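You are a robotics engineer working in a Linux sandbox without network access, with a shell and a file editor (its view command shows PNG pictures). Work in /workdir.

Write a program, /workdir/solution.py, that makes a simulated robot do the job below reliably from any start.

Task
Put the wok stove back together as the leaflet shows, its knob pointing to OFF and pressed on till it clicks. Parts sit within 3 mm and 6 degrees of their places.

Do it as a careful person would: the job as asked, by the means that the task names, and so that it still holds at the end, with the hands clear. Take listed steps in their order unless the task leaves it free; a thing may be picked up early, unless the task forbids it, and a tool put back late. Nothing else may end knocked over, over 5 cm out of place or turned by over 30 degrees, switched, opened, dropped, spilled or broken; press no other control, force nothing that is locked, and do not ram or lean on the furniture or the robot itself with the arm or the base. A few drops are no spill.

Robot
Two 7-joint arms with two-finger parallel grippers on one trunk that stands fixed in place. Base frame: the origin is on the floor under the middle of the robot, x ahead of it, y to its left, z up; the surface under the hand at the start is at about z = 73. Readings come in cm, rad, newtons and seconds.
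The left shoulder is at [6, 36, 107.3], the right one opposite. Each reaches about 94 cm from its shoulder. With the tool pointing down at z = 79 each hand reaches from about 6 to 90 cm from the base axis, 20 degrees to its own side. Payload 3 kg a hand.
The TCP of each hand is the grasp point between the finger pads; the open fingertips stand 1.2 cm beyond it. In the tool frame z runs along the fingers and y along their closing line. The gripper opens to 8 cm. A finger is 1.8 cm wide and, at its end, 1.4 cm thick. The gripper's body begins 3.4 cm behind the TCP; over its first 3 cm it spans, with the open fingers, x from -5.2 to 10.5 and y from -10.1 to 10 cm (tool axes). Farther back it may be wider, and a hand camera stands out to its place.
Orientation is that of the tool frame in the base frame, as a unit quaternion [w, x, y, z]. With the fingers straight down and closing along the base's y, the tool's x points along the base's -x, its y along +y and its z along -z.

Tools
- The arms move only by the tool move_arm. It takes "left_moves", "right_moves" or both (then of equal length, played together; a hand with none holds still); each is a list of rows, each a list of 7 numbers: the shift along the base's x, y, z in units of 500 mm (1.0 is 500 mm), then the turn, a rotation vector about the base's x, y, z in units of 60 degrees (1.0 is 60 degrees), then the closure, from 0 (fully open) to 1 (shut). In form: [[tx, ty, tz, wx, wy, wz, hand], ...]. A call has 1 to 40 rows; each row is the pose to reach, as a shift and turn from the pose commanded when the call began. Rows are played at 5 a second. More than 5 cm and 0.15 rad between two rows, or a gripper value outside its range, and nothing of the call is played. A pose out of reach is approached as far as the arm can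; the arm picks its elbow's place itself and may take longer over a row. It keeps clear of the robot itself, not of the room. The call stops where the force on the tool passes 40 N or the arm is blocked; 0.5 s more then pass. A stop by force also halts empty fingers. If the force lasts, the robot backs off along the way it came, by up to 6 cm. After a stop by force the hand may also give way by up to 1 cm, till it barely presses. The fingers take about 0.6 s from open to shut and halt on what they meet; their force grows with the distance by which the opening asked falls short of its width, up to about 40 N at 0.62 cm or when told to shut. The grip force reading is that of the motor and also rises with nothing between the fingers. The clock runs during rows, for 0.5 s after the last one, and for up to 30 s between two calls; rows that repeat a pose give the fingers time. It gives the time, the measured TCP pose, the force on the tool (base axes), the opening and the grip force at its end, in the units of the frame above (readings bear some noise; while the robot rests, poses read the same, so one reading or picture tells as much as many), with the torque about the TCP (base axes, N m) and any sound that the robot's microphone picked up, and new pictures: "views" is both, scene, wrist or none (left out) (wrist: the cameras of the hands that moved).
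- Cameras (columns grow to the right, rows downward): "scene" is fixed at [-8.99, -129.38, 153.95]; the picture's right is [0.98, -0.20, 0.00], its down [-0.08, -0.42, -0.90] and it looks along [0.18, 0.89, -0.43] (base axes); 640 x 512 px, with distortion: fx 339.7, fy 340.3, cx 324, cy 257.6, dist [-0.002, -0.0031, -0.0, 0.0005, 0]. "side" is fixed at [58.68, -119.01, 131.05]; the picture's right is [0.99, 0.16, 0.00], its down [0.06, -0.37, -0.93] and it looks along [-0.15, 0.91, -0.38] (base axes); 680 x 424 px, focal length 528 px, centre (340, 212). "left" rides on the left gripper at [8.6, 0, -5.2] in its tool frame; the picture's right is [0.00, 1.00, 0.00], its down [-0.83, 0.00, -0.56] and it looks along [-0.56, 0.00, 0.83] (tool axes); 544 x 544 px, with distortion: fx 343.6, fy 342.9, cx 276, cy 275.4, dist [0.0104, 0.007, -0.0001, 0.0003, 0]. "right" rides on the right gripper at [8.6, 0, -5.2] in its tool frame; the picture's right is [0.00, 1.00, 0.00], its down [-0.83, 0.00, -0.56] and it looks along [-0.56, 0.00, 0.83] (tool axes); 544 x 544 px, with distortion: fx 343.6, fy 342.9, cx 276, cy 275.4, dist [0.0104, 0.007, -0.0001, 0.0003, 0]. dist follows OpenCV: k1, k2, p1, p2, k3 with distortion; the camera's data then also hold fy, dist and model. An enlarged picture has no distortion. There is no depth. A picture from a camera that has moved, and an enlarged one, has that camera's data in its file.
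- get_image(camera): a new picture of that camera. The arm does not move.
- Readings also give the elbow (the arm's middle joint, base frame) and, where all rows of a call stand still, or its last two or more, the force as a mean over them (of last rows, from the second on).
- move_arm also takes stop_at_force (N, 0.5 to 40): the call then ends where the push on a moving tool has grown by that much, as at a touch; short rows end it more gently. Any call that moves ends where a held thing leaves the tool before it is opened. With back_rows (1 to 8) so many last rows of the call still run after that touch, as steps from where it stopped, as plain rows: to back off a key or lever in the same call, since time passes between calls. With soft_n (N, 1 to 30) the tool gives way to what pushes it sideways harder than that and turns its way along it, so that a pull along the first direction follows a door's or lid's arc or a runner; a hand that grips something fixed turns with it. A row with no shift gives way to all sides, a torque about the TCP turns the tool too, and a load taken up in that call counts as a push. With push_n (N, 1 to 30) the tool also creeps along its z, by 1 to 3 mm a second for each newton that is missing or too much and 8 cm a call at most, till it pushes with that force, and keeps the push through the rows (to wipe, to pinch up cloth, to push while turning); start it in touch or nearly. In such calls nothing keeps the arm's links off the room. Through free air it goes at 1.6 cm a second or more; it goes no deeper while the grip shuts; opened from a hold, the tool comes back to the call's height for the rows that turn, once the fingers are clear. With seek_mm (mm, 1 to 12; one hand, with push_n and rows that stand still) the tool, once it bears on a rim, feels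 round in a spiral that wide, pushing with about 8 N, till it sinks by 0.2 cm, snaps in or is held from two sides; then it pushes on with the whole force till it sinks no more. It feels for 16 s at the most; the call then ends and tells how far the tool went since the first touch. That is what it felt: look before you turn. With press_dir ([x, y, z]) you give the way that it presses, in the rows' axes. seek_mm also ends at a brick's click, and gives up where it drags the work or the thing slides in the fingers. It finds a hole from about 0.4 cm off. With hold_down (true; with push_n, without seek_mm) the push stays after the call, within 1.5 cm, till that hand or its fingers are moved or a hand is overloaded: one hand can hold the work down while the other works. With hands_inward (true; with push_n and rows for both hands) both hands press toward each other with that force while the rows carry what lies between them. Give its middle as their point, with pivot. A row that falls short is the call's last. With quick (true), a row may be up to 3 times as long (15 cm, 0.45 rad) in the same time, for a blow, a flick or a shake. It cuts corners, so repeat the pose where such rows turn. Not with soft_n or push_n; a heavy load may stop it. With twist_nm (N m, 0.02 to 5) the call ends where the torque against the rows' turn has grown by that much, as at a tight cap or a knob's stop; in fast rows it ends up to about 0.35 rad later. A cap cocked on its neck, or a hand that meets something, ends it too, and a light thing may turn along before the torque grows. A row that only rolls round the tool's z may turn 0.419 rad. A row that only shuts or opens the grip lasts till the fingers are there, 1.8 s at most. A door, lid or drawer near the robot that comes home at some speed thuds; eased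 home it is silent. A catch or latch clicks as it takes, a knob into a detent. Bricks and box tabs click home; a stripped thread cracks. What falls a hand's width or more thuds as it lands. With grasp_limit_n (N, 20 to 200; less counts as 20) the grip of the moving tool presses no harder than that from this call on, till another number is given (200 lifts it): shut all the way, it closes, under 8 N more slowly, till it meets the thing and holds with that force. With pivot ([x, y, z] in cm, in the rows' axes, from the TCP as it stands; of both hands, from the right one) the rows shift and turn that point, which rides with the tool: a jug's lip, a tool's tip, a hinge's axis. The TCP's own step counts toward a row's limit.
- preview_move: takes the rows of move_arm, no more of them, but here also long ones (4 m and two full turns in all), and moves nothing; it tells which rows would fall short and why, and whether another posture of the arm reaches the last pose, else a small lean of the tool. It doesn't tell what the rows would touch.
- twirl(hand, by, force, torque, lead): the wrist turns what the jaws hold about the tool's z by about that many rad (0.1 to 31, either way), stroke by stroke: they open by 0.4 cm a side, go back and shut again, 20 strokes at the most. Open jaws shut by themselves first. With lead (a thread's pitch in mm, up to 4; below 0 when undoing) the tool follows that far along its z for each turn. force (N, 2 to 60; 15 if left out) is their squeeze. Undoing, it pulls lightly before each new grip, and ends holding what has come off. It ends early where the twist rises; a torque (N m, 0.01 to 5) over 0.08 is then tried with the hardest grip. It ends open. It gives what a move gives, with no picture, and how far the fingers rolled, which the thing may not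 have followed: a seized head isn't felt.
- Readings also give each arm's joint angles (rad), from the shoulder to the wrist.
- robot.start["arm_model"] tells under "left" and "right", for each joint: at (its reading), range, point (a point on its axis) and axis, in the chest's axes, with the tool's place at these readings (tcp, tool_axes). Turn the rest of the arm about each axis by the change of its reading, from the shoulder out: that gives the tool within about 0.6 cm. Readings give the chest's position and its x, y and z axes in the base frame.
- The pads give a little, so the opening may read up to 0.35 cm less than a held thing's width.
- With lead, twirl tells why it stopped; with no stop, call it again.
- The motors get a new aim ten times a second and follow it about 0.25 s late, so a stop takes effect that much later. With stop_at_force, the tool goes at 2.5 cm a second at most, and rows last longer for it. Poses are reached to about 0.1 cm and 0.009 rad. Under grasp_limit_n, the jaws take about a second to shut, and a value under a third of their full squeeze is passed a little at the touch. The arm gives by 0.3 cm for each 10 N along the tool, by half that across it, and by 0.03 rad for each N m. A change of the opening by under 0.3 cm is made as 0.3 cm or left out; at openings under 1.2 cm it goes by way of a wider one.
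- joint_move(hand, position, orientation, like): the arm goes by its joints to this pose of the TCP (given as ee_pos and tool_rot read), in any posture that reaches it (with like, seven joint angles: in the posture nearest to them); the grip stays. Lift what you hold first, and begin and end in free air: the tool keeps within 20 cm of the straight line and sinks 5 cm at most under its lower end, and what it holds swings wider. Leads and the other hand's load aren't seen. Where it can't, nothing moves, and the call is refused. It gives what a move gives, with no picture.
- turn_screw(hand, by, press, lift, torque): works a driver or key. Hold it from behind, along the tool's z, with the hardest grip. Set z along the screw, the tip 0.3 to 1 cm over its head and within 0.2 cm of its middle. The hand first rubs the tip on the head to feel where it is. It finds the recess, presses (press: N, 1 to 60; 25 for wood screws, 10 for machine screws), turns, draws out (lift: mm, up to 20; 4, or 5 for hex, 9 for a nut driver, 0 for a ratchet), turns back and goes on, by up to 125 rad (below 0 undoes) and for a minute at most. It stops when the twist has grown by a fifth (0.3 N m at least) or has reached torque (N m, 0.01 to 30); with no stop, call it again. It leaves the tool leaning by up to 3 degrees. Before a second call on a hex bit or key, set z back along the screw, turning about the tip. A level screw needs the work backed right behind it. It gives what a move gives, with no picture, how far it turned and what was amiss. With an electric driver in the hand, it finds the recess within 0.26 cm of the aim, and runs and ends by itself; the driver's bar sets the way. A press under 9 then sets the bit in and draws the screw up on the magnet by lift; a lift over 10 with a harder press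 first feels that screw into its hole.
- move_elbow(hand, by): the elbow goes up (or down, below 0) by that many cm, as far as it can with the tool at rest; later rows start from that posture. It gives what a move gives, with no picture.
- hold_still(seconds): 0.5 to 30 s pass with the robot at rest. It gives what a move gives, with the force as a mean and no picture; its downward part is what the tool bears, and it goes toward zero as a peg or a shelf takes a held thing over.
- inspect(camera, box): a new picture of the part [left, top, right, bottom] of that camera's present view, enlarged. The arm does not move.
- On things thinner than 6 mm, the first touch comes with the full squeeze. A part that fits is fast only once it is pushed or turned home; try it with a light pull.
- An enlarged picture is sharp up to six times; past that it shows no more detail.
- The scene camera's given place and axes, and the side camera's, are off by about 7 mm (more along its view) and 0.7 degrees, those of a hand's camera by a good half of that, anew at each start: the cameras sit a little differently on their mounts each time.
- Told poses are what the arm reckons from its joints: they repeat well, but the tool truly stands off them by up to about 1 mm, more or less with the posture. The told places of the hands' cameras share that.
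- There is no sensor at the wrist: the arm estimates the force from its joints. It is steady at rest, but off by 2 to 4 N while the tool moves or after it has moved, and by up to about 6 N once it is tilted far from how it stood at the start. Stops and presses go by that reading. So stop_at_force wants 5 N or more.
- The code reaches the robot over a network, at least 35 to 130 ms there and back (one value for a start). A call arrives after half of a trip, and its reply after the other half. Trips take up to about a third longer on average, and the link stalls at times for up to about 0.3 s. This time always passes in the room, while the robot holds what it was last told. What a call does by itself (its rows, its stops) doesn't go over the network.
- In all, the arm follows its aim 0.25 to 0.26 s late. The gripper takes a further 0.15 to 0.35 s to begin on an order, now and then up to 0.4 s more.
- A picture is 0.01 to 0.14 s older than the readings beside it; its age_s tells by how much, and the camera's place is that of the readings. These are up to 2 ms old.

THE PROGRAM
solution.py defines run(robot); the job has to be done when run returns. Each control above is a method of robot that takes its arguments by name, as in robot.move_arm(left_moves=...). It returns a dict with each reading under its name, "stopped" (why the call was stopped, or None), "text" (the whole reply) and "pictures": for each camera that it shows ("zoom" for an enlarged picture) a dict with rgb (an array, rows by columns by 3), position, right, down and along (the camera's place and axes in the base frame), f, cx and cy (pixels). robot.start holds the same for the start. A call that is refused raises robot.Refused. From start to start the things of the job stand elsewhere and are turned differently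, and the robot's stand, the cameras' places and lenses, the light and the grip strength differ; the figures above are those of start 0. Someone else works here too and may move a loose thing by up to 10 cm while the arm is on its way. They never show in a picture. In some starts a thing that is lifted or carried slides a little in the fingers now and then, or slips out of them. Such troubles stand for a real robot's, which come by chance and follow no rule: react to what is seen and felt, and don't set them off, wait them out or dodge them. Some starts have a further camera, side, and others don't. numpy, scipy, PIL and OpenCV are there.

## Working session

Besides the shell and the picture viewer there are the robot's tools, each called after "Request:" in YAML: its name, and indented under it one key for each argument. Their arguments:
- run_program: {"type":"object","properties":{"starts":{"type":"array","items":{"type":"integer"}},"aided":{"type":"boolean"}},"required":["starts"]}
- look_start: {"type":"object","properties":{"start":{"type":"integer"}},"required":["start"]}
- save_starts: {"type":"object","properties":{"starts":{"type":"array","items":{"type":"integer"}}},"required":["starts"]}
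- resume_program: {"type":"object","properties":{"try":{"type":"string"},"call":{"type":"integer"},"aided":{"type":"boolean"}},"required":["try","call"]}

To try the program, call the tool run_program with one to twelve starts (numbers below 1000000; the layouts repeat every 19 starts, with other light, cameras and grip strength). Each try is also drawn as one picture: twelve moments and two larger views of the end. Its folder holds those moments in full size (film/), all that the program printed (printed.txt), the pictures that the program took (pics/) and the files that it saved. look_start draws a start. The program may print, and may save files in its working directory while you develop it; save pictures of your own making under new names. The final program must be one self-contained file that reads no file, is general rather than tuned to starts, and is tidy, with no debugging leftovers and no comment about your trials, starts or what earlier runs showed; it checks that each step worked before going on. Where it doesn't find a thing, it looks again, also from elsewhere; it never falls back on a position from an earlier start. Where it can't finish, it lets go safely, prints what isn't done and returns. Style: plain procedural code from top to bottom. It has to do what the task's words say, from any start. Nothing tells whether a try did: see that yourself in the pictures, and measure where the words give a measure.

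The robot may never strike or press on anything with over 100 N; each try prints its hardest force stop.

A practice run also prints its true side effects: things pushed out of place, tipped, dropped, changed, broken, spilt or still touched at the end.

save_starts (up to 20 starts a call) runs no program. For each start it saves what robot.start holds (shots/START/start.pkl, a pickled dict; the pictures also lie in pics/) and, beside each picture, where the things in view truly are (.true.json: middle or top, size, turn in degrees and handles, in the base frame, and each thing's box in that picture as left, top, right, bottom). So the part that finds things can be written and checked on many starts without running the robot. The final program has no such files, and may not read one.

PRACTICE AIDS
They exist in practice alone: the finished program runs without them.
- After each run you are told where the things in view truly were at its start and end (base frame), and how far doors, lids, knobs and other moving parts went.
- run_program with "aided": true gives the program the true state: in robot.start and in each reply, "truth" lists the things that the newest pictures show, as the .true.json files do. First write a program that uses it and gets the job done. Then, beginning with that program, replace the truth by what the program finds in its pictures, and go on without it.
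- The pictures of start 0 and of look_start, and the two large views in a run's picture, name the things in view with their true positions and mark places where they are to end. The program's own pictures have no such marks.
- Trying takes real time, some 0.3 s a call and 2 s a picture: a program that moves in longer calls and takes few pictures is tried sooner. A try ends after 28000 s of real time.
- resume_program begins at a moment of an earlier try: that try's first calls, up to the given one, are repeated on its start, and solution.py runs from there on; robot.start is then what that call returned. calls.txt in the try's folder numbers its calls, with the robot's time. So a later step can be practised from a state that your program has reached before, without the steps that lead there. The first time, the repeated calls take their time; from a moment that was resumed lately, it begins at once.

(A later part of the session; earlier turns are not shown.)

```bash
cd /workdir; wc dev/src/*.py; cat dev/src/a_geometry.py
```

```text
  244  1400 10759 dev/src/a_geometry.py
  154  1070  8235 dev/src/b_vision.py
  106   669  5170 dev/src/c_search.py
  144   747  6152 dev/src/d_arms.py
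  185   957  7652 dev/src/e_find.py
   70   450  3264 dev/src/f_plan.py
  172   755  6426 dev/src/g_work.py
 1075  6048 47658 total
"""Puts the wok stove back together in the leaflet's order.

Lengths are in cm and poses are 4 x 4 matrices in the base frame. Each thing has a model of
solids and edges. The edges are fitted to the hand cameras' pictures to tell where the thing
is; the solids tell what hides it and what a hand would run into.
"""
from functools import lru_cache
from types import SimpleNamespace

import cv2
import numpy as np
from scipy.optimize import least_squares
from scipy.spatial.transform import Rotation

HANDS = ("left", "right")
UP = np.array([0.0, 0.0, 1.0])


# ---------------------------------------------------------------- poses

def shift(x, y, z):
    pose = np.eye(4)
    pose[:3, 3] = x, y, z
    return pose


def spin(vector):
    pose = np.eye(4)
    pose[:3, :3] = cv2.Rodrigues(np.asarray(vector, float))[0]
    return pose


def turn(axis, degrees):
    return spin(np.radians(degrees) * np.eye(3)["xyz".index(axis)])


def spin_at(point, vector):
    return shift(*point) @ spin(vector) @ shift(*-np.asarray(point))


def rotation_of(pose):
    return Rotation.from_matrix(pose[:3, :3]).as_rotvec()


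def inverse(pose):
    return np.linalg.inv(pose)


def carry(pose, points):
    return np.asarray(points) @ pose[:3, :3].T + pose[:3, 3]


def unit(vectors):
    return vectors / (np.linalg.norm(vectors, axis=-1, keepdims=True) + 1e-12)


def dot(a, b):
    return (a * b).sum(-1)


def tilt_of(pose):
    return np.degrees(np.arccos(np.clip(pose[2, 2], -1, 1)))


def heading_of(vector):
    return np.degrees(np.arctan2(vector[1], vector[0]))


def wrap(degrees):
    return (degrees + 180) % 360 - 180


# ---------------------------------------------------------------- models

def outline_normals(corners):
    """Outward normal of each side of an anticlockwise polygon; side k begins at corner k."""
    sides = np.roll(corners, -1, 0) - corners
    return unit(sides[:, ::-1] * [1, -1])


def ring(r0, r1, z0, z1, inner=0.0, outer=0.0, foot=0.0):
    """A ring or disc about z, with chamfers inside and outside its top and round its foot.

    An edge sample holds its point, its direction and the normals of its two faces.
    """
    corners = [(r0, z0), (r1 - foot, z0), (r1, z0 + foot), (r1, z1 - outer),
               (r1 - outer, z1), (r0 + inner, z1), (r0, z1 - inner)]
    corners = np.array(list(dict.fromkeys(corners)), float)
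    normals = outline_normals(corners)
    edges = []
    for (r, z), a, b in zip(corners, np.roll(normals, 1, 0), normals):
        if r > 0:
            angle = np.linspace(0, 2 * np.pi, int(20 + 9 * r), endpoint=False)
            out = np.stack([np.cos(angle), np.sin(angle), 0 * angle], 1)
            edges.append(np.stack([r * out + z * UP, np.cross(UP, out),
                                   a[0] * out + a[1] * UP, b[0] * out + b[1] * UP], 1))
    edges = np.concatenate(edges)
    low, high = z0 + foot, z1 - max(inner, outer)
    rings = [(r0, r1 - foot, z0, high), (r0, r1, low, high), (r0 + inner, r1 - outer, low, z1)]
    return SimpleNamespace(edges=edges, rounding=np.zeros(len(edges)),
                           rings=list(dict.fromkeys(rings)), blocks=[])


def block(corners, half, pose=np.eye(4), spacing=0.25, rounding=0.0):
    """A convex anticlockwise outline in x and z, reaching `half` to either side in y."""
    corners = np.array(corners, float)
    points = np.insert(corners, 1, 0, axis=1)
    normals = np.insert(outline_normals(corners), 1, 0, axis=1)
    side = np.array([0.0, 1.0, 0.0])
    lines = []
    for k, point in enumerate(points):
        following = points[(k + 1) % len(points)]
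        lines.append((point - half * side, point + half * side, normals[k - 1], normals[k]))
        lines += [(point + half * s, following + half * s, normals[k], s) for s in (side, -side)]
    edges = []
    for a, b, first, second in lines:
        count = max(2, int(np.linalg.norm(b - a) / spacing))
        edges += [(a + (b - a) * (k + 0.5) / count, unit(b - a), first, second) for k in range(count)]
    edges = np.array(edges) @ pose[:3, :3].T
    edges[:, 0] += pose[:3, 3]
    faces = np.vstack([normals, side, -side]) @ pose[:3, :3].T
    offsets = np.append(dot(normals, points), [half, half]) + faces @ pose[:3, 3]
    return SimpleNamespace(edges=edges, rounding=np.full(len(edges), rounding),
                           rings=[], blocks=[(faces, offsets)])


def box(x0, x1, half, z0, z1, **options):
    return block([(x0, z0), (x1, z0), (x1, z1), (x0, z1)], half, **options)


def depth_outside(shape, points):
    """About how far each point lies outside the shape (below 0: inside)."""
    radius, z = np.hypot(points[:, 0], points[:, 1]), points[:, 2]
    gaps = [np.maximum.reduce([r0 - radius if r0 else z0 - z, radius - r1, z0 - z, z - z1])
            for r0, r1, z0, z1 in shape.rings]
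    gaps += [(points @ faces.T - offsets).max(1) for faces, offsets in shape.blocks]
    return np.min(gaps, 0)


def join(*pieces):
    """One shape of several, without the edges that lie buried in another piece."""
    edges, rounding = [], []
    for piece in pieces:
        beside = [piece.edges[:, 0] + 0.04 * piece.edges[:, k] - 0.04 * piece.edges[:, 5 - k] for k in (2, 3)]
        free = np.ones(len(piece.edges), bool)
        for other in pieces:
            if other is not piece:
                free &= (depth_outside(other, beside[0]) > 0) & (depth_outside(other, beside[1]) > 0)
        edges.append(piece.edges[free])
        rounding.append(piece.rounding[free])
    return SimpleNamespace(edges=np.concatenate(edges), rounding=np.concatenate(rounding),
                           rings=[r for piece in pieces for r in piece.rings],
                           blocks=[b for piece in pieces for b in piece.blocks])


def socket_at(pose):
    """Four walls round a slot for a support's foot."""
    options = dict(rounding=0.04, spacing=0.14)
    ends = [box(x - 0.2, x + 0.2, 0.95, 0, 1.8, pose=pose, **options) for x in (-1.15, 1.15)]
    sides = [box(-0.95, 0.95, 0.2, 0, 1.8, pose=pose @ shift(0, y, 0), **options) for y in (-0.75, 0.75)]
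    return join(*ends, *sides)


def spindle_at(pose):
    """A pin's edges, with a square core as its solid."""
    pin = ring(0, 0.3, 0, 1.4, outer=0.1)
    return SimpleNamespace(edges=carry_edges(pose, pin.edges), rounding=pin.rounding, rings=[],
                           blocks=box(-0.135, 0.135, 0.135, 0, 1.37, pose=pose).blocks)


def carry_edges(pose, edges):
    edges = edges @ pose[:3, :3].T
    edges[:, 0] += pose[:3, 3]
    return edges


@lru_cache(maxsize=None)
def fingers(opening):
    pieces = []
    for degrees in (90, -90):
        pose = turn("z", degrees) @ shift(opening / 2, 0, 0)
        pieces += [box(0, 1.45, 0.9, -0.7, 1.2, pose=pose, spacing=0.3),
                   block([(1.5, -2.3), (2.7, -2.3), (1.45, -0.55), (0.7, -0.7)], 1.0, pose, spacing=0.4),
                   box(1.0, 2.7, 1.05, -3.5, -2.3, pose=pose, spacing=0.5)]
    return join(*pieces)


# The stove's origin is on its top plate under the burner's middle; its knob is towards -x.
SOCKETS = [turn("z", degrees) @ shift(10.2, 0, 0) for degrees in (-45, 45, -135, 135)]
SPINDLE = shift(-13.0, 0, 0)
COLLAR = ring(2.04, 3.0, 0, 1.6, inner=0.17, outer=0.07)
FITTINGS = join(COLLAR, spindle_at(SPINDLE), *[socket_at(pose) for pose in SOCKETS])
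CASING = box(-15.7, 12.1, 12.9, -6.0, -0.02, spacing=0.7, rounding=0.2)
STOVE = join(FITTINGS, CASING)
STOVE_HEIGHT = 7.0
BOARD_HEIGHT = 1.2
BOARD = box(-17, 17, 40, -BOARD_HEIGHT, 0, spacing=0.8, rounding=0.3)
TABLE = box(-100, 100, 100, -5, 0, spacing=200)
HOLDER = box(-1.45, 1.45, 1.05, 0, 1.8, spacing=0.5)

# The hand without its fingers, in the tool frame: body, box at its back, camera, wrist.
PALM = join(block([(-3.1, -11), (3.1, -11), (2.1, -3.4), (-2.1, -3.4)], 10.2, spacing=0.7),
            box(-5.2, -3.0, 1.75, -8.2, -4.4, spacing=0.7),
            block([(7.5, -6.3), (9.1, -8.3), (11.1, -6.9), (9.7, -4.8)], 1.6, spacing=0.5),
            ring(0, 4.5, -25, -11))

# Room to keep out of, beyond the board's far edge, where the leaflet leans.
BEHIND_BOARD = block([(17, -BOARD_HEIGHT), (47, -BOARD_HEIGHT), (47, 40)], 70, spacing=200)


def part(name, shape, seats, entry, width, tips, wall=0.0, slack=0.8, grips=None, standing=None):
    """A part's origin is under its middle, or under a support's foot.

    seats: where it belongs on the stove; entry: how far above a seat it meets what guides it
    width: what the fingers close on; wall: how far off its middle that is
    tips: heights for the fingertips, best first; slack: how far the fingers open to let go
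    grips: the hand's turns on it, if it matters which way it points in its seat
    standing: what shows of it while it stands in a holder
    """
    return SimpleNamespace(**locals())


PAN = part("drip pan", join(ring(3.1, 7.7, 0, 0.35, inner=0.12), ring(7.7, 8.2, 0, 1.7, outer=0.05)),
           [shift(0, 0, 0)], entry=1.6, width=0.56, tips=(0.6, 0.85), wall=7.92)
BASE = part("burner base", join(ring(0, 1.95, 0, 1.5, foot=0.2), ring(0, 5.2, 1.5, 2.3, outer=0.05),
                                ring(0, 3.53, 2.3, 2.88, outer=0.15), ring(0, 1.1, 2.88, 4.7, outer=0.15)),
            [shift(0, 0, 0.1)], entry=1.5, width=2.2, tips=(3.1, 3.4))
FLAME_RING = part("flame ring", ring(3.6, 5.2, 0, 1.4, inner=0.09, outer=0.06),
                  [shift(0, 0, 2.4)], entry=0.6, width=1.7, tips=(0.66,), wall=4.34, slack=0.6)
RING_CAP = part("ring cap", join(ring(3.1, 3.5, 0, 0.7, foot=0.06), ring(3.1, 5.4, 0.7, 1.4, outer=0.06)),
                [shift(0, 0, 3.1)], entry=0.7, width=2.42, tips=(0.4, 0.7), wall=4.19, slack=0.34)
CROWN = part("burner crown", ring(1.15, 2.05, 0, 2.6, inner=0.125, outer=0.06, foot=0.06),
             [shift(0, 0, 2.98)], entry=1.82, width=4.1, tips=(1.68,))
CENTRE_CAP = part("centre cap", join(ring(0, 1.08, 0, 0.7, foot=0.15), ring(0, 2.35, 0.7, 1.6, outer=0.2)),
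                  [shift(0, 0, 4.88)], entry=0.7, width=4.7, tips=(0.4, 0.75))
POST_AND_ARM = (block([(-0.9, 1.87), (1.6, 1.87), (1.6, 9.0), (0.65, 9.2), (-0.9, 8.6)], 0.5, rounding=0.06),
                block([(-4.0, 6.7), (-0.9, 6.3), (-0.9, 8.6), (-4.0, 7.4)], 0.5, rounding=0.06))
SUPPORT = part("wok support", join(box(-0.9, 0.9, 0.5, 0, 1.87, spacing=0.14, rounding=0.06), *POST_AND_ARM),
               SOCKETS, entry=1.8, width=1.0, tips=(5.8, 6.5, 7.2), slack=1.0, grips=(0, 180),
               standing=join(*POST_AND_ARM))
# The knob's white pointer lies along its x; OFF is printed on the spindle's +y side.
KNOB = part("gas knob", ring(0, 1.9, 0, 2.4, outer=0.2),
            [SPINDLE @ turn("z", 90)], entry=1.4, width=3.8, tips=(0.7, 1.2), grips=range(0, 360, 10))
LEAFLET_ORDER = (PAN, BASE, FLAME_RING, RING_CAP, CROWN, CENTRE_CAP, SUPPORT, KNOB)
```

```bash
cd /workdir; cat dev/src/b_vision.py dev/src/c_search.py
```

```text
# ---------------------------------------------------------------- pictures

def thing(shape, pose, margin=0.0):
    return SimpleNamespace(shape=shape, pose=pose, margin=margin)


def told_camera(picture):
    pose = shift(*picture["position"])
    axes = np.transpose([picture["right"], picture["down"], picture["along"]])
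    pose[:3, :3] = Rotation.from_matrix(axes).as_matrix()
    return pose


def make_view(picture, camera, in_front):
    """A picture made ready for finding edges; `in_front` lists what may hide them."""
    image = cv2.GaussianBlur(np.sqrt(picture["rgb"].astype(np.float32) / 255 + 0.01), (0, 0), 0.9)
    dx, dy = (cv2.Sobel(image, cv2.CV_32F, *order, scale=1 / 8) for order in ((1, 0), (0, 1)))
    xx, yy, xy = dot(dx, dx), dot(dy, dy), dot(dx, dy)
    grain = max(float(np.sqrt(np.percentile(xx + yy, 35))), 0.0012)
    xx, yy, xy = (cv2.GaussianBlur(a, (0, 0), 1.3) for a in (xx, yy, xy))
    slant = np.dstack([xx - yy, 2 * xy]) / (xx + yy + (2.5 * grain + 0.008) ** 2)[..., None]
    return SimpleNamespace(rgb=picture["rgb"], image=image, slant=slant, grain=grain, camera=camera,
                           to_camera=inverse(camera), f=picture["f"], in_front=in_front,
                           centre=np.array([picture["cx"], picture["cy"]]) - 0.5)


def project(view, points):
    local = carry(view.to_camera, points)
    return view.centre + view.f * local[..., :2] / np.maximum(local[..., 2:], 1e-3)


def in_picture(view, pixels, border=4):
    return ((pixels > border) & (pixels < np.array(view.image.shape[1::-1]) - border)).all(-1)


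def sample(image, pixels):
    pixels = pixels.astype(np.float32)
    return cv2.remap(image, pixels[..., 0], pixels[..., 1], cv2.INTER_LINEAR)


def hidden_by(other, points, eye):
    """Which lines of sight from the points to the eye pass through the other thing."""
    to_local = inverse(other.pose)
    start = carry(to_local, points)
    ray = carry(to_local, eye) - start + 1e-9
    grow = other.margin - 0.02
    hidden = np.zeros(len(points), bool)
    closest = -dot(start[:, :2], ray[:, :2]) / dot(ray[:, :2], ray[:, :2])
    for r0, r1, z0, z1 in other.shape.rings:
        ends = np.sort((np.array([[z0 - grow], [z1 + grow]]) - start[:, 2]) / ray[:, 2], 0).clip(0, 1)
        along = np.vstack([ends, closest.clip(*ends)])
        radius = np.hypot(start[:, 0] + along * ray[:, 0], start[:, 1] + along * ray[:, 1])
        hidden |= (ends[1] > ends[0]) & (radius[2] < r1 + grow) & (radius.max(0) > r0 - grow)
    for faces, offsets in other.shape.blocks:
        rate = ray @ faces.T
        along = (offsets + grow - start @ faces.T) / rate
        hidden |= np.where(rate < 0, along, 0).max(1) < np.where(rate > 0, along, 1).min(1)
    return hidden


def visible_edges(view, shape, pose, others):
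    """Points and directions of the edges in sight, and the directions across them."""
    edges = carry_edges(pose, shape.edges)
    eye = view.camera[:3, 3]
    facing = dot(edges[:, 2:], unit(eye - edges[:, :1])) > 0.03
    keep = np.flatnonzero(facing.any(1) & in_picture(view, project(view, edges[:, 0])))
    for other in [thing(shape, pose), *view.in_front, *others]:
        keep = keep[~hidden_by(other, edges[keep, 0], eye)]
    points, along, first, second = edges[keep].transpose(1, 0, 2)
    across = unit(np.cross(along, eye - points))
    corner = (first + second) / (1 + dot(first, second))[:, None]
    outline = across * np.sign(dot(across, corner))[:, None]
    surface = np.where(facing[keep].all(1)[:, None], unit(corner), outline)
    return points + shape.rounding[keep, None] * (surface - corner), along, across


def edge_offsets(view, points, along, across, reach):
    """How far across each model edge the picture's edge lies, and how clear it is (0 to 1)."""
    pixel = carry(view.to_camera, points)[:, 2] / view.f
    at = project(view, points)
    step = project(view, points + pixel[:, None] * across) - at
    slide = unit(project(view, points + pixel[:, None] * along) - at)
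    width = np.maximum(reach / pixel, 1.0)[:, None]
    steps = np.arange(-int(2.2 * width.max()) - 3, int(2.2 * width.max()) + 4)
    line = at[:, None] + steps[:, None] * step[:, None]
    profile = sum(sample(view.image, line + a * slide[:, None]) for a in (-2, 0, 2)) / 3
    slope = np.linalg.norm(profile[:, 2:] - profile[:, :-2], axis=2) / 2
    before, here, after, steps = slope[:, :-2], slope[:, 1:-1], slope[:, 2:], steps[2:-2]
    peak = (here >= before) & (here > after) & in_picture(view, line[:, 2:-2], 3)
    strength = np.maximum(here - 1.3 * view.grain, 0) * peak
    best = (np.sqrt(strength) * np.exp(-0.5 * (steps / width) ** 2)).argmax(1)
    before, here, after, strength = (a[np.arange(len(best)), best] for a in (before, here, after, strength))
    fraction = 0.5 * (before - after) / np.minimum(before - 2 * here + after, -1e-6)
    return (steps[best] + fraction.clip(-1, 1)) * pixel, np.minimum(strength / (2 * view.grain + 0.006), 1), pixel


COARSE = (0.3, 0.2, 0.14, 0.1, 0.07, 0.05, 0.03)
FINE = (0.1, 0.07, 0.05, 0.03, 0.02)


def fit(views, shape, pose, others=(), reaches=COARSE, stiff=(0, 0, 0, 0, 0, 0)):
    """Moves a model on to the pictures' edges. Gives its pose and the share of edges that match.

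    `stiff` weighs against shifts along, then turns about, the base's x, y and z.
    """
    first = pose
    for k, reach in enumerate(reaches):
        if k % 2 == 0:
            local = [[a @ pose[:3, :3] for a in (points - pose[:3, 3], along)]
                     for points, along, _ in (visible_edges(view, shape, pose, others) for view in views)]
        found = []
        for view, (points, along) in zip(views, local):
            if len(points):
                points, along = carry(pose, points), along @ pose[:3, :3].T
                across = unit(np.cross(along, view.camera[:3, 3] - points))
                found.append((points, across, *edge_offsets(view, points, along, across, reach)))
        if sum(len(f[0]) for f in found) < 25:
            return pose, 0.0
        points, across, offsets, clear, pixel = (np.concatenate(a) for a in zip(*found))
        middle = points.mean(0)
        slopes = np.hstack([across, np.cross(points - middle, across)])
        so_far = pose @ inverse(first)
        moved = np.append(middle - carry(inverse(so_far), middle), rotation_of(so_far))
        damping = np.array([0.05, 0.05, 0.05, 0.4, 0.4, 0.4])
        change = np.zeros(6)
        for spread in (1.5, 0.8, 0.5, 0.5):
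            weight = clear / (1 + ((offsets - slopes @ change) / (spread * np.maximum(reach, pixel))) ** 2) ** 2
            weighted = slopes.T * weight
            change = np.linalg.solve(weighted @ slopes + np.diag(damping + stiff), weighted @ offsets - stiff * moved)
        pose = shift(*change[:3]) @ spin_at(middle, change[3:]) @ pose
    misfit = (offsets - slopes @ change) / np.hypot(0.015, 0.7 * pixel)
    return pose, float(np.mean(clear * np.exp(-0.5 * misfit ** 2)))


def sweep(view, shape, pose, half, others=(), samples=90):
    """Slides a model over a level square. Gives the best match and the pose there."""
    points, along, _ = visible_edges(view, shape, pose, others)
    if len(points) < 30:
        return 0.0, pose
    chosen = np.linspace(0, len(points) - 1, min(samples, len(points))).astype(int)
    points, along = points[chosen], along[chosen]
    line = unit(project(view, points + 0.01 * along) - project(view, points))
    slant = np.stack([line[:, 1] ** 2 - line[:, 0] ** 2, -2 * line[:, 0] * line[:, 1]], 1).astype(np.float32)
    count = int(np.ceil(half * view.f / np.linalg.norm(pose[:3, 3] - view.camera[:3, 3]) / 2.5))
    steps = np.linspace(-half, half, 2 * min(count, 20) + 1)
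    grid = np.stack(np.meshgrid(steps, steps, 0), -1).reshape(-1, 3)
    x, y, z = (np.float32(a)[:, None] + np.float32(b) for a, b in
               zip(view.to_camera[:3, :3] @ grid.T, carry(view.to_camera, points).T))
    found = cv2.remap(view.slant, x / z * view.f + np.float32(view.centre[0]),
                      y / z * view.f + np.float32(view.centre[1]), cv2.INTER_LINEAR)
    match = found.reshape(len(grid), -1) @ slant.ravel() / len(points)
    return float(match.max()), shift(*grid[match.argmax()]) @ pose


def best_of(results):
    return max(results, key=lambda result: result[1])


def polish(views, shape, pose, others=(), spread=0.15, lean=3.0, tries=8, stiff=(0, 0, 0, 0, 0, 0)):
    """Fits from several nearby first guesses, as chamfers put look-alike edges side by side."""
    chance = np.random.default_rng(0)
    best = fit(views, shape, pose, others, FINE, stiff)
    middle = carry(pose, shape.edges[:, 0].mean(0))
    sight = unit(middle - views[-1].camera[:3, 3])
    free = np.array(stiff) == 0
    for k in range(tries):
        nudge = (0.4 * chance.normal(0, spread, 3) + 2 * chance.normal(0, spread) * sight) * free[:3]
        twist = np.radians(chance.normal(0, lean, 3)) * free[3:]
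        twist -= (twist @ pose[:3, 2]) * pose[:3, 2]
        guess = shift(*nudge) @ spin_at(middle, twist) @ (best[0] if k > tries / 2 else pose)
        best = best_of([best, fit(views, shape, guess, others, FINE if k % 2 else COARSE, stiff)])
    return best_of([best, fit(views, shape, best[0], others, FINE[2:], stiff)])


def leanings(shape):
    """The ways in which a round part may lean, as turns about its middle."""
    radius, height = shape.edges[:, 0, 0].max(), shape.edges[:, 0, 2].max()
    angles = (7, 14) if radius > 7 else (9, 18) if radius > 4 else (13, 26, 38)
    turns = [np.eye(4)]
    for k, degrees in enumerate(angles):
        for angle in np.linspace(0, 2 * np.pi, 12 if k else 8, endpoint=False):
            turns.append(spin_at(UP * height / 2, np.radians(degrees) * np.array([np.cos(angle), np.sin(angle), 0])))
    return turns


def share_in_sight(view, shape, pose, others):
    """1 for a thing in plain sight, less where much of it is hidden or outside the picture."""
    return min(len(visible_edges(view, shape, pose, others)[0]) / (0.35 * len(shape.edges)), 1.0)


def without_edges_of(view, known):
    """The view with the edges of known things rubbed out, so that a search passes them by."""
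    slant = view.slant.copy()
    for one in known:
        for pixel in project(view, visible_edges(view, one.shape, one.pose, known)[0]):
            cv2.circle(slant, (round(pixel[0]), round(pixel[1])), 3, (0, 0), -1)
    return SimpleNamespace(**{**vars(view), "slant": slant})


def scan(view, shape, levels, heading=0.0, others=()):
    """Where in the picture an upright model matches, best first; `levels` gives a place's height."""
    found, apart = [], []
    for x in np.arange(28.0, 96, 8):
        for y in np.arange(-64.0, 65, 8):
            pose = shift(x, y, levels(x, y)) @ turn("z", heading)
            if in_picture(view, project(view, pose[:3, 3]), -10):
                match, pose = sweep(view, shape, pose, 4.1, others, 60)
                found.append((match * share_in_sight(view, shape, pose, others), pose))
    for match, pose in sorted(found, key=lambda match: -match[0]):
        if all(np.linalg.norm((pose - other)[:2, 3]) > 2.5 for _, other in apart):
            apart.append((match, pose))
    return apart


def settle(view, shape, pose, others, half=1.6):
    """The best fit of a round part near an upright first guess, however it leans."""
    swept = [sweep(view, shape, pose @ leaning, half, others) for leaning in leanings(shape)]
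    swept = sorted(swept[1:], key=lambda match: -match[0])[:3] + swept[:1]
    return best_of([fit([view], shape, guess, others) for _, guess in swept])


def find_stove(view, level):
    found = []
    for _, collar in scan(view, COLLAR, lambda x, y: level)[:4]:
        swept = [sweep(view, STOVE, collar @ turn("z", degrees), 0.6, samples=250) for degrees in range(0, 360, 3)]
        for _, guess in sorted(swept, key=lambda match: -match[0])[:4]:
            found.append(fit([view], STOVE, guess, reaches=(0.5, 0.4) + COARSE, stiff=(0, 0, 0, 300, 300, 0)))
    return best_of(found + [(None, 0.0)])


def with_pointer(view, pose):
    """The knob's pose turned to its white pointer, or None if that doesn't show."""
    steps = np.arange(-1.6, 1.61, 0.04)
    spots = np.stack(np.meshgrid(steps, steps, 2.42), -1).reshape(-1, 3)
    spots = spots[np.hypot(spots[:, 0], spots[:, 1]) < 1.6]
    for other in view.in_front:
        spots = spots[~hidden_by(other, carry(pose, spots), view.camera[:3, 3])]
    if len(spots) < 1000:
        return None
    light = sample(view.image, project(view, carry(pose, spots))[None]).mean(2)[0]
    dark, white = np.percentile(light, (50, 98.5))
    mark = spots[light > (dark + white) / 2, :2]
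    spread, axes = np.linalg.eigh(np.cov(mark.T))
    if white < dark + 0.1 or spread[1] < 5 * spread[0]:
        return None
    return pose @ turn("z", heading_of(axes[:, 1] * np.sign(axes[:, 1] @ mark.mean(0))))


def measure(view, kind, guess, others, standing=False):
    """A part's pose near a guess, or None if it isn't there."""
    shape = standing and kind.standing or kind.shape
    pose, score = polish([view], shape, guess, others)
    if score < 0.72:
        second = polish([view], shape, settle(view, shape, guess, others)[0], others)
        pose, score = best_of([(pose, score + 0.02), second])
    if score < 0.55:
        return None
    return with_pointer(view, pose) if kind is KNOB else pose
```

```bash
cd /workdir; cat dev/src/d_arms.py dev/src/e_find.py
```

```text
# ---------------------------------------------------------------- arms

DOWN = turn("y", 180)
OPEN = 8.0


def tool_pose(reading, hand):
    pose = shift(*reading[hand + "_ee_pos"])
    pose[:3, :3] = Rotation.from_quat(np.roll(reading[hand + "_tool_rot"], -1)).as_matrix()
    return pose


def make_arm(robot, hand):
    """`aim` and `asked` are the commanded pose and opening, `tool` and `opening` the measured ones."""
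    start = robot.start
    tool, picture = tool_pose(start, hand), start["pictures"][hand]
    shoulder = np.add(start["chest position"], np.dot(start["arm_model"][hand]["point"][1], start["chest axes"]))
    return SimpleNamespace(robot=robot, hand=hand, side=np.sign(shoulder[1]), shoulder=shoulder,
                           aim=tool, tool=tool, asked=OPEN, opening=start[hand + "_opening"], load=None,
                           lens=picture, mount=inverse(tool) @ told_camera(picture), mount_error=np.eye(4))


def play(arm, poses, **options):
    """Moves the tool through the poses. Gives the last reply."""
    for first in range(0, len(poses), 20):
        batch = poses[first:first + 20]
        rows = [[*(pose - arm.aim)[:3, 3] / 50, *rotation_of(pose @ inverse(arm.aim)) / np.radians(60),
                 1 - arm.asked / OPEN] for pose in batch]
        reply = arm.robot.move_arm(**{arm.hand + "_moves": np.array(rows).tolist()}, **options)
        arm.tool, arm.opening = tool_pose(reply, arm.hand), reply[arm.hand + "_opening"]
        arm.aim = arm.tool if reply["stopped"] or "push_n" in options else batch[-1]
        if reply["stopped"]:
            break
    return reply


def grip(arm, opening):
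    arm.asked = min(opening, OPEN)
    play(arm, [arm.aim] * 3)


def spare_reach(arm, pose):
    """How much farther the wrist could be from the shoulder."""
    flange = pose[:3, 3] - 20.7 * pose[:3, 2] - arm.shoulder
    along = flange @ pose[:3, 2]
    return 71.9 - np.hypot(along, np.linalg.norm(flange - along * pose[:3, 2]) - 8.8)


def within_reach(arm, pose, spare=2.5):
    """The pose, drawn in towards the shoulder if it is too far out."""
    inward = unit((arm.shoulder - pose[:3, 3]) * [1, 1, 0])
    for _ in range(3):
        pose = shift(*inward * max(spare - spare_reach(arm, pose), 0)) @ pose
    return pose


def easiest_yaw(arm, pose):
    return heading_of(pose[:3, 3] - arm.shoulder) - 45 * arm.side


def yaw_of(arm, pose):
    """The hand's turn about the vertical, counted the way round that its wrist can go."""
    *_, z, w = Rotation.from_matrix((pose @ DOWN)[:3, :3]).as_quat()
    easiest = easiest_yaw(arm, pose)
    return easiest + wrap(2 * heading_of((w, z)) - easiest)


def line(arm, start, goal, pace=3.5):
    """Evenly spaced poses from one pose to another."""
    ends = []
    for pose in (start, goal):
        yaw = yaw_of(arm, pose)
        ends.append([*pose[:3, 3], yaw, *rotation_of(turn("z", -yaw) @ pose @ DOWN)])
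    change = np.subtract(ends[1], ends[0])
    angle = np.radians(abs(change[3])) + np.linalg.norm(change[4:])
    count = int(max(np.linalg.norm(change[:3]) / pace, angle / 0.13)) + 1
    return [shift(*a[:3]) @ turn("z", a[3]) @ spin(a[4:]) @ DOWN for a in np.linspace(*ends, count + 1)[1:]]


def glide(arm, goal, pace=3.5, **options):
    return play(arm, line(arm, arm.aim, goal, pace) + [goal], **options)


def raised(pose, height):
    return shift(0, 0, height) @ pose


def gap_between(first, second):
    """About how far apart two things are."""
    gaps = []
    for one, other in ((first, second), (second, first)):
        points = carry(inverse(other.pose) @ one.pose, one.shape.edges[::3, 0])
        gaps.append(depth_outside(other.shape, points).min())
    return min(gaps) - first.margin - second.margin


def clearance(moving, standing):
    return min((gap_between(a, b) for a in moving for b in standing), default=np.inf)


def hand_at(pose, opening, load=None):
    things = [thing(PALM, pose, 0.25), thing(fingers(round(opening, 1)), pose)]
    return things + ([thing(load.shape, pose @ load.pose)] if load else [])


def travel(arm, goal, standing):
    """Goes up, across and down to the goal, no higher than it takes to clear what stands about."""
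    start = arm.aim
    spare = min(spare_reach(arm, start), spare_reach(arm, goal), 2.5)
    for height in min(start[2, 3], goal[2, 3]) + np.arange(0, 30, 2):
        ends = [raised(pose, max(height - pose[2, 3], 0)) for pose in (start, goal)]
        across = [within_reach(arm, pose, spare) for pose in ends[:1] + line(arm, *ends)]
        if all(clearance(hand_at(pose, arm.opening, arm.load), standing) > 1.2 for pose in across):
            break
    corners = [start] + across + [goal]
    path = [pose for a, b in zip(corners, corners[1:]) for pose in line(arm, a, b, 4.5)]
    return not play(arm, path + [goal])["stopped"]


def viewpoint(arm, point, distance, yaw, lean):
    """Where the tool has to be for its camera to face a point."""
    pose = turn("z", yaw) @ turn("y", -lean) @ DOWN
    return within_reach(arm, shift(*(point - carry(pose @ arm.mount, UP * distance))) @ pose)


def look(arm, target=None):
    """The hand camera's view, enlarged to a thing and its margin if one is given."""
    size = np.array(arm.lens["rgb"].shape[1::-1])
    middle, half = size / 2, size.min() / 2
    if target:
        camera = arm.tool @ arm.mount @ arm.mount_error
        points = carry(inverse(camera) @ target.pose, target.shape.edges[:, 0])
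        scale = arm.lens["f"] / np.maximum(points[:, 2:], 2)
        pixels = [arm.lens["cx"], arm.lens["cy"]] + scale * points[:, :2]
        low = (pixels - scale * target.margin).min(0).clip(0, size)
        high = (pixels + scale * target.margin).max(0).clip(0, size)
        half = np.clip((high - low).max() / 2, half / 6, half)
        middle = np.clip((low + high) / 2, half, size - half)
    area = [int(value) for value in (*middle - half, *middle + half)]
    picture = arm.robot.inspect(camera=arm.hand, box=area)["pictures"]["zoom"]
    own_fingers = thing(fingers(round(arm.opening, 1)), arm.tool, 0.15)
    return make_view(picture, told_camera(picture) @ arm.mount_error, [own_fingers])


# ---------------------------------------------------------------- finding things

TABLE_GUESS = 73.0
LEVEL = (0, 0, 300, 1e4, 1e4, 0)

# Points of the worktop to face, each with the hand's yaw and lean.
STATIONS = [(66, -22, 0, -15), (66, 22, 0, -15), (64, -1, 0, -15), (48, -38, 0, -25), (48, 38, 0, -25),
            (42, 1, 0, -30), (80, -12, 170, -35), (80, 12, -170, -35), (72, -45, 60, -15), (72, 45, -60, -15)]


def pose_of(job, item):
    return job.stove @ item.seat if item.seated else item.pose


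def scenery(job, without=None):
    """All that is known to stand about."""
    if job.stove is None:
        return []
    things = [thing(TABLE, raised(job.board, -BOARD_HEIGHT)), thing(BOARD, job.board), thing(STOVE, job.stove)]
    things += [thing(HOLDER, pose) for pose in job.holders]
    return things + [thing(item.kind.shape, pose_of(job, item)) for item in job.items
                     if pose_of(job, item) is not None and item is not without]


def screens(job, without=None):
    """The things that may hide a part."""
    return scenery(job, without)[2:]


def level_at(job, x, y):
    on_board = depth_outside(BOARD, carry(inverse(job.board), [[x, y, job.board[2, 3] - 0.5]]))[0] < 0
    return job.board[2, 3] - (0 if on_board else BOARD_HEIGHT)


def rest_pose(arm):
    return shift(40, 42 * arm.side, 108) @ DOWN


def go(job, arm, goal):
    """Takes a hand to a pose, once the other hand is out of its way."""
    standing = scenery(job) + ([] if job.board is None else [thing(BEHIND_BOARD, job.board)])
    for other in job.arms:
        if other is not arm and np.linalg.norm((other.aim - rest_pose(other))[:3, 3]) > 1:
            travel(other, rest_pose(other), standing)
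    return travel(arm, goal, standing)


def view_from(job, station):
    x, y, yaw, lean = station
    arm = next(arm for arm in job.arms if arm.side * y >= 0)
    if arm.asked < OPEN:
        grip(arm, OPEN)
    go(job, arm, viewpoint(arm, np.array([x, y, TABLE_GUESS]), 48, yaw, lean))
    return arm, look(arm)


def board_under(stove):
    return shift(*stove[:3, 3]) @ turn("z", heading_of(stove[:3, 0])) @ shift(-1.8, 0, -STOVE_HEIGHT)


def locate_stove(job):
    for station in STATIONS:
        _, view = view_from(job, station)
        pose, score = find_stove(view, TABLE_GUESS + BOARD_HEIGHT + STOVE_HEIGHT)
        if score > 0.5:
            job.stove, job.board = pose, board_under(pose)
            return
    raise Stuck("the stove was not found")


def refit_stove(view, pose, others, half=1.5):
    swept = [sweep(view, STOVE, pose @ turn("z", degrees), half, others, 250) for degrees in (-2, 0, 2)]
    guess = max(swept, key=lambda match: match[0])[1]
    return best_of([fit([view], STOVE, first, others, (0.4,) + COARSE) for first in (pose, guess)])


def solve_mount(sightings, stove):
    """The error of a camera's told pose, and the stove's pose, that agree with all its sightings."""
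    marks = FITTINGS.edges[::25, 0]

    def unpack(values):
        return shift(*values[:3]) @ spin(values[3:6]), stove @ shift(*values[6:9]) @ spin(values[9:])

    def misfit(values):
        error, pose = unpack(values)
        terms = [0.01 * values[:3], values[3:6], 10 * pose[2, :2]]
        for told, seen in sightings:
            expected, found = carry(inverse(told @ error) @ pose, marks), carry(seen, marks)
            terms.append((expected[:, :2] * found[:, 2:] / expected[:, 2:] - found[:, :2]).ravel())
        return np.concatenate(terms)

    return unpack(least_squares(misfit, np.zeros(12)).x)


def feel_plate(job, arm):
    """Pictures tell heights least well, so the shut fingertips touch the stove's plate lightly."""
    spot = job.stove @ shift(-8, 0, 1.2) @ DOWN
    grip(arm, 0)
    go(job, arm, raised(spot, 1.5))
    glide(arm, raised(spot, -0.35), 0.15)
    rise = (arm.tool - spot)[2, 3]
    glide(arm, raised(spot, 5))
    arm.mount_error = inverse(arm.mount) @ shift(0, 0, -rise) @ arm.mount @ arm.mount_error
    job.stove = raised(job.stove, rise)


def calibrate(job, arm):
    """Looks at the stove from several sides to learn how the camera really sits on the hand."""
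    sightings = []
    facing = heading_of(job.stove[:3, 3] - arm.shoulder)
    for yaw, lean in ((0, -20), (0, 20), (65, 0), (-65, 0), (-160, -30), (-110, -15), (-35, 10), (35, -10)):
        go(job, arm, viewpoint(arm, job.stove[:3, 3], 31, facing + yaw * arm.side, lean))
        view = look(arm, thing(FITTINGS, job.stove, 3))
        pose, score = refit_stove(view, job.stove, [], 1.5 if sightings else 3.0)
        if score > 0.5:
            sightings.append((view.camera @ inverse(arm.mount_error), view.to_camera @ pose))
            arm.mount_error, job.stove = solve_mount(sightings, job.stove)
        if len(sightings) == 5:
            feel_plate(job, arm)
            job.board = board_under(job.stove)
            return
    raise Stuck(f"the {arm.hand} hand's camera could not be checked against the stove")


def refit_board(job, view):
    guess = sweep(view, BOARD, job.board, 4, screens(job), 200)[1]
    pose, score = fit([view], BOARD, guess, screens(job), (0.5, 0.4, 0.3, 0.2, 0.15), LEVEL)
    if score > 0.5:
        job.board = pose


def sight(job, arm, item, guess):
    """Takes an enlarged picture round a guess. Gives the part's pose if it is seen to rest there."""
    view = look(arm, thing(item.kind.shape, guess, 2.0))
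    pose = measure(view, item.kind, guess, screens(job, item), standing=True)
    if pose is None or tilt_of(pose) > 42 or share_in_sight(view, item.kind.shape, pose, screens(job, item)) < 0.4:
        return None
    standing = [one for one in scenery(job, item) if one.shape is not HOLDER]
    return pose if abs(clearance([thing(item.kind.shape, pose)], standing)) < 0.5 else None


def hunt(job, arm, view, item):
    """Looks more closely at the likeliest places for a part in a wide view."""
    shape, others = item.kind.standing or item.kind.shape, screens(job)
    unexplained = without_edges_of(view, scenery(job)[1:])
    matches = scan(unexplained, shape, lambda x, y: level_at(job, x, y), heading_of(job.board[:3, 0]), others)
    free = [pose for match, pose in matches if match > 0.35 and clearance([thing(shape, pose)], others) > -0.8]
    for guess in free[:4]:
        item.pose = sight(job, arm, item, guess)
        if item.pose is not None:
            if item.kind is SUPPORT:
                job.holders.append(item.pose)
            return


def survey(job, station):
    """Forgets the loose parts that have left their places in this view, and seeks the missing ones."""
    arm, view = view_from(job, station)
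    refit_board(job, view)
    for item in job.items:
        shape, others = item.kind.standing or item.kind.shape, screens(job, item)
        if not item.seated and item.pose is not None and share_in_sight(view, shape, item.pose, others) == 1:
            if sweep(view, shape, item.pose, 0.5, others)[0] < 0.3:
                forget(item)
    missed = set()
    for item in job.items:
        if not item.seated and item.pose is None and item.kind.name not in missed:
            hunt(job, arm, view, item)
            if item.pose is None:
                missed.add(item.kind.name)


def forget(item):
    item.last_seen, item.pose = item.pose[:2, 3], None


def locate(job, item):
    """Surveys from one station after another, nearest to the part's last place first."""
    for station in sorted(STATIONS, key=lambda place: np.linalg.norm(place[:2] - item.last_seen)):
        if item.pose is None:
            survey(job, station)
    if item.pose is None:
        raise Stuck(f"the {item.kind.name} was not found")
```

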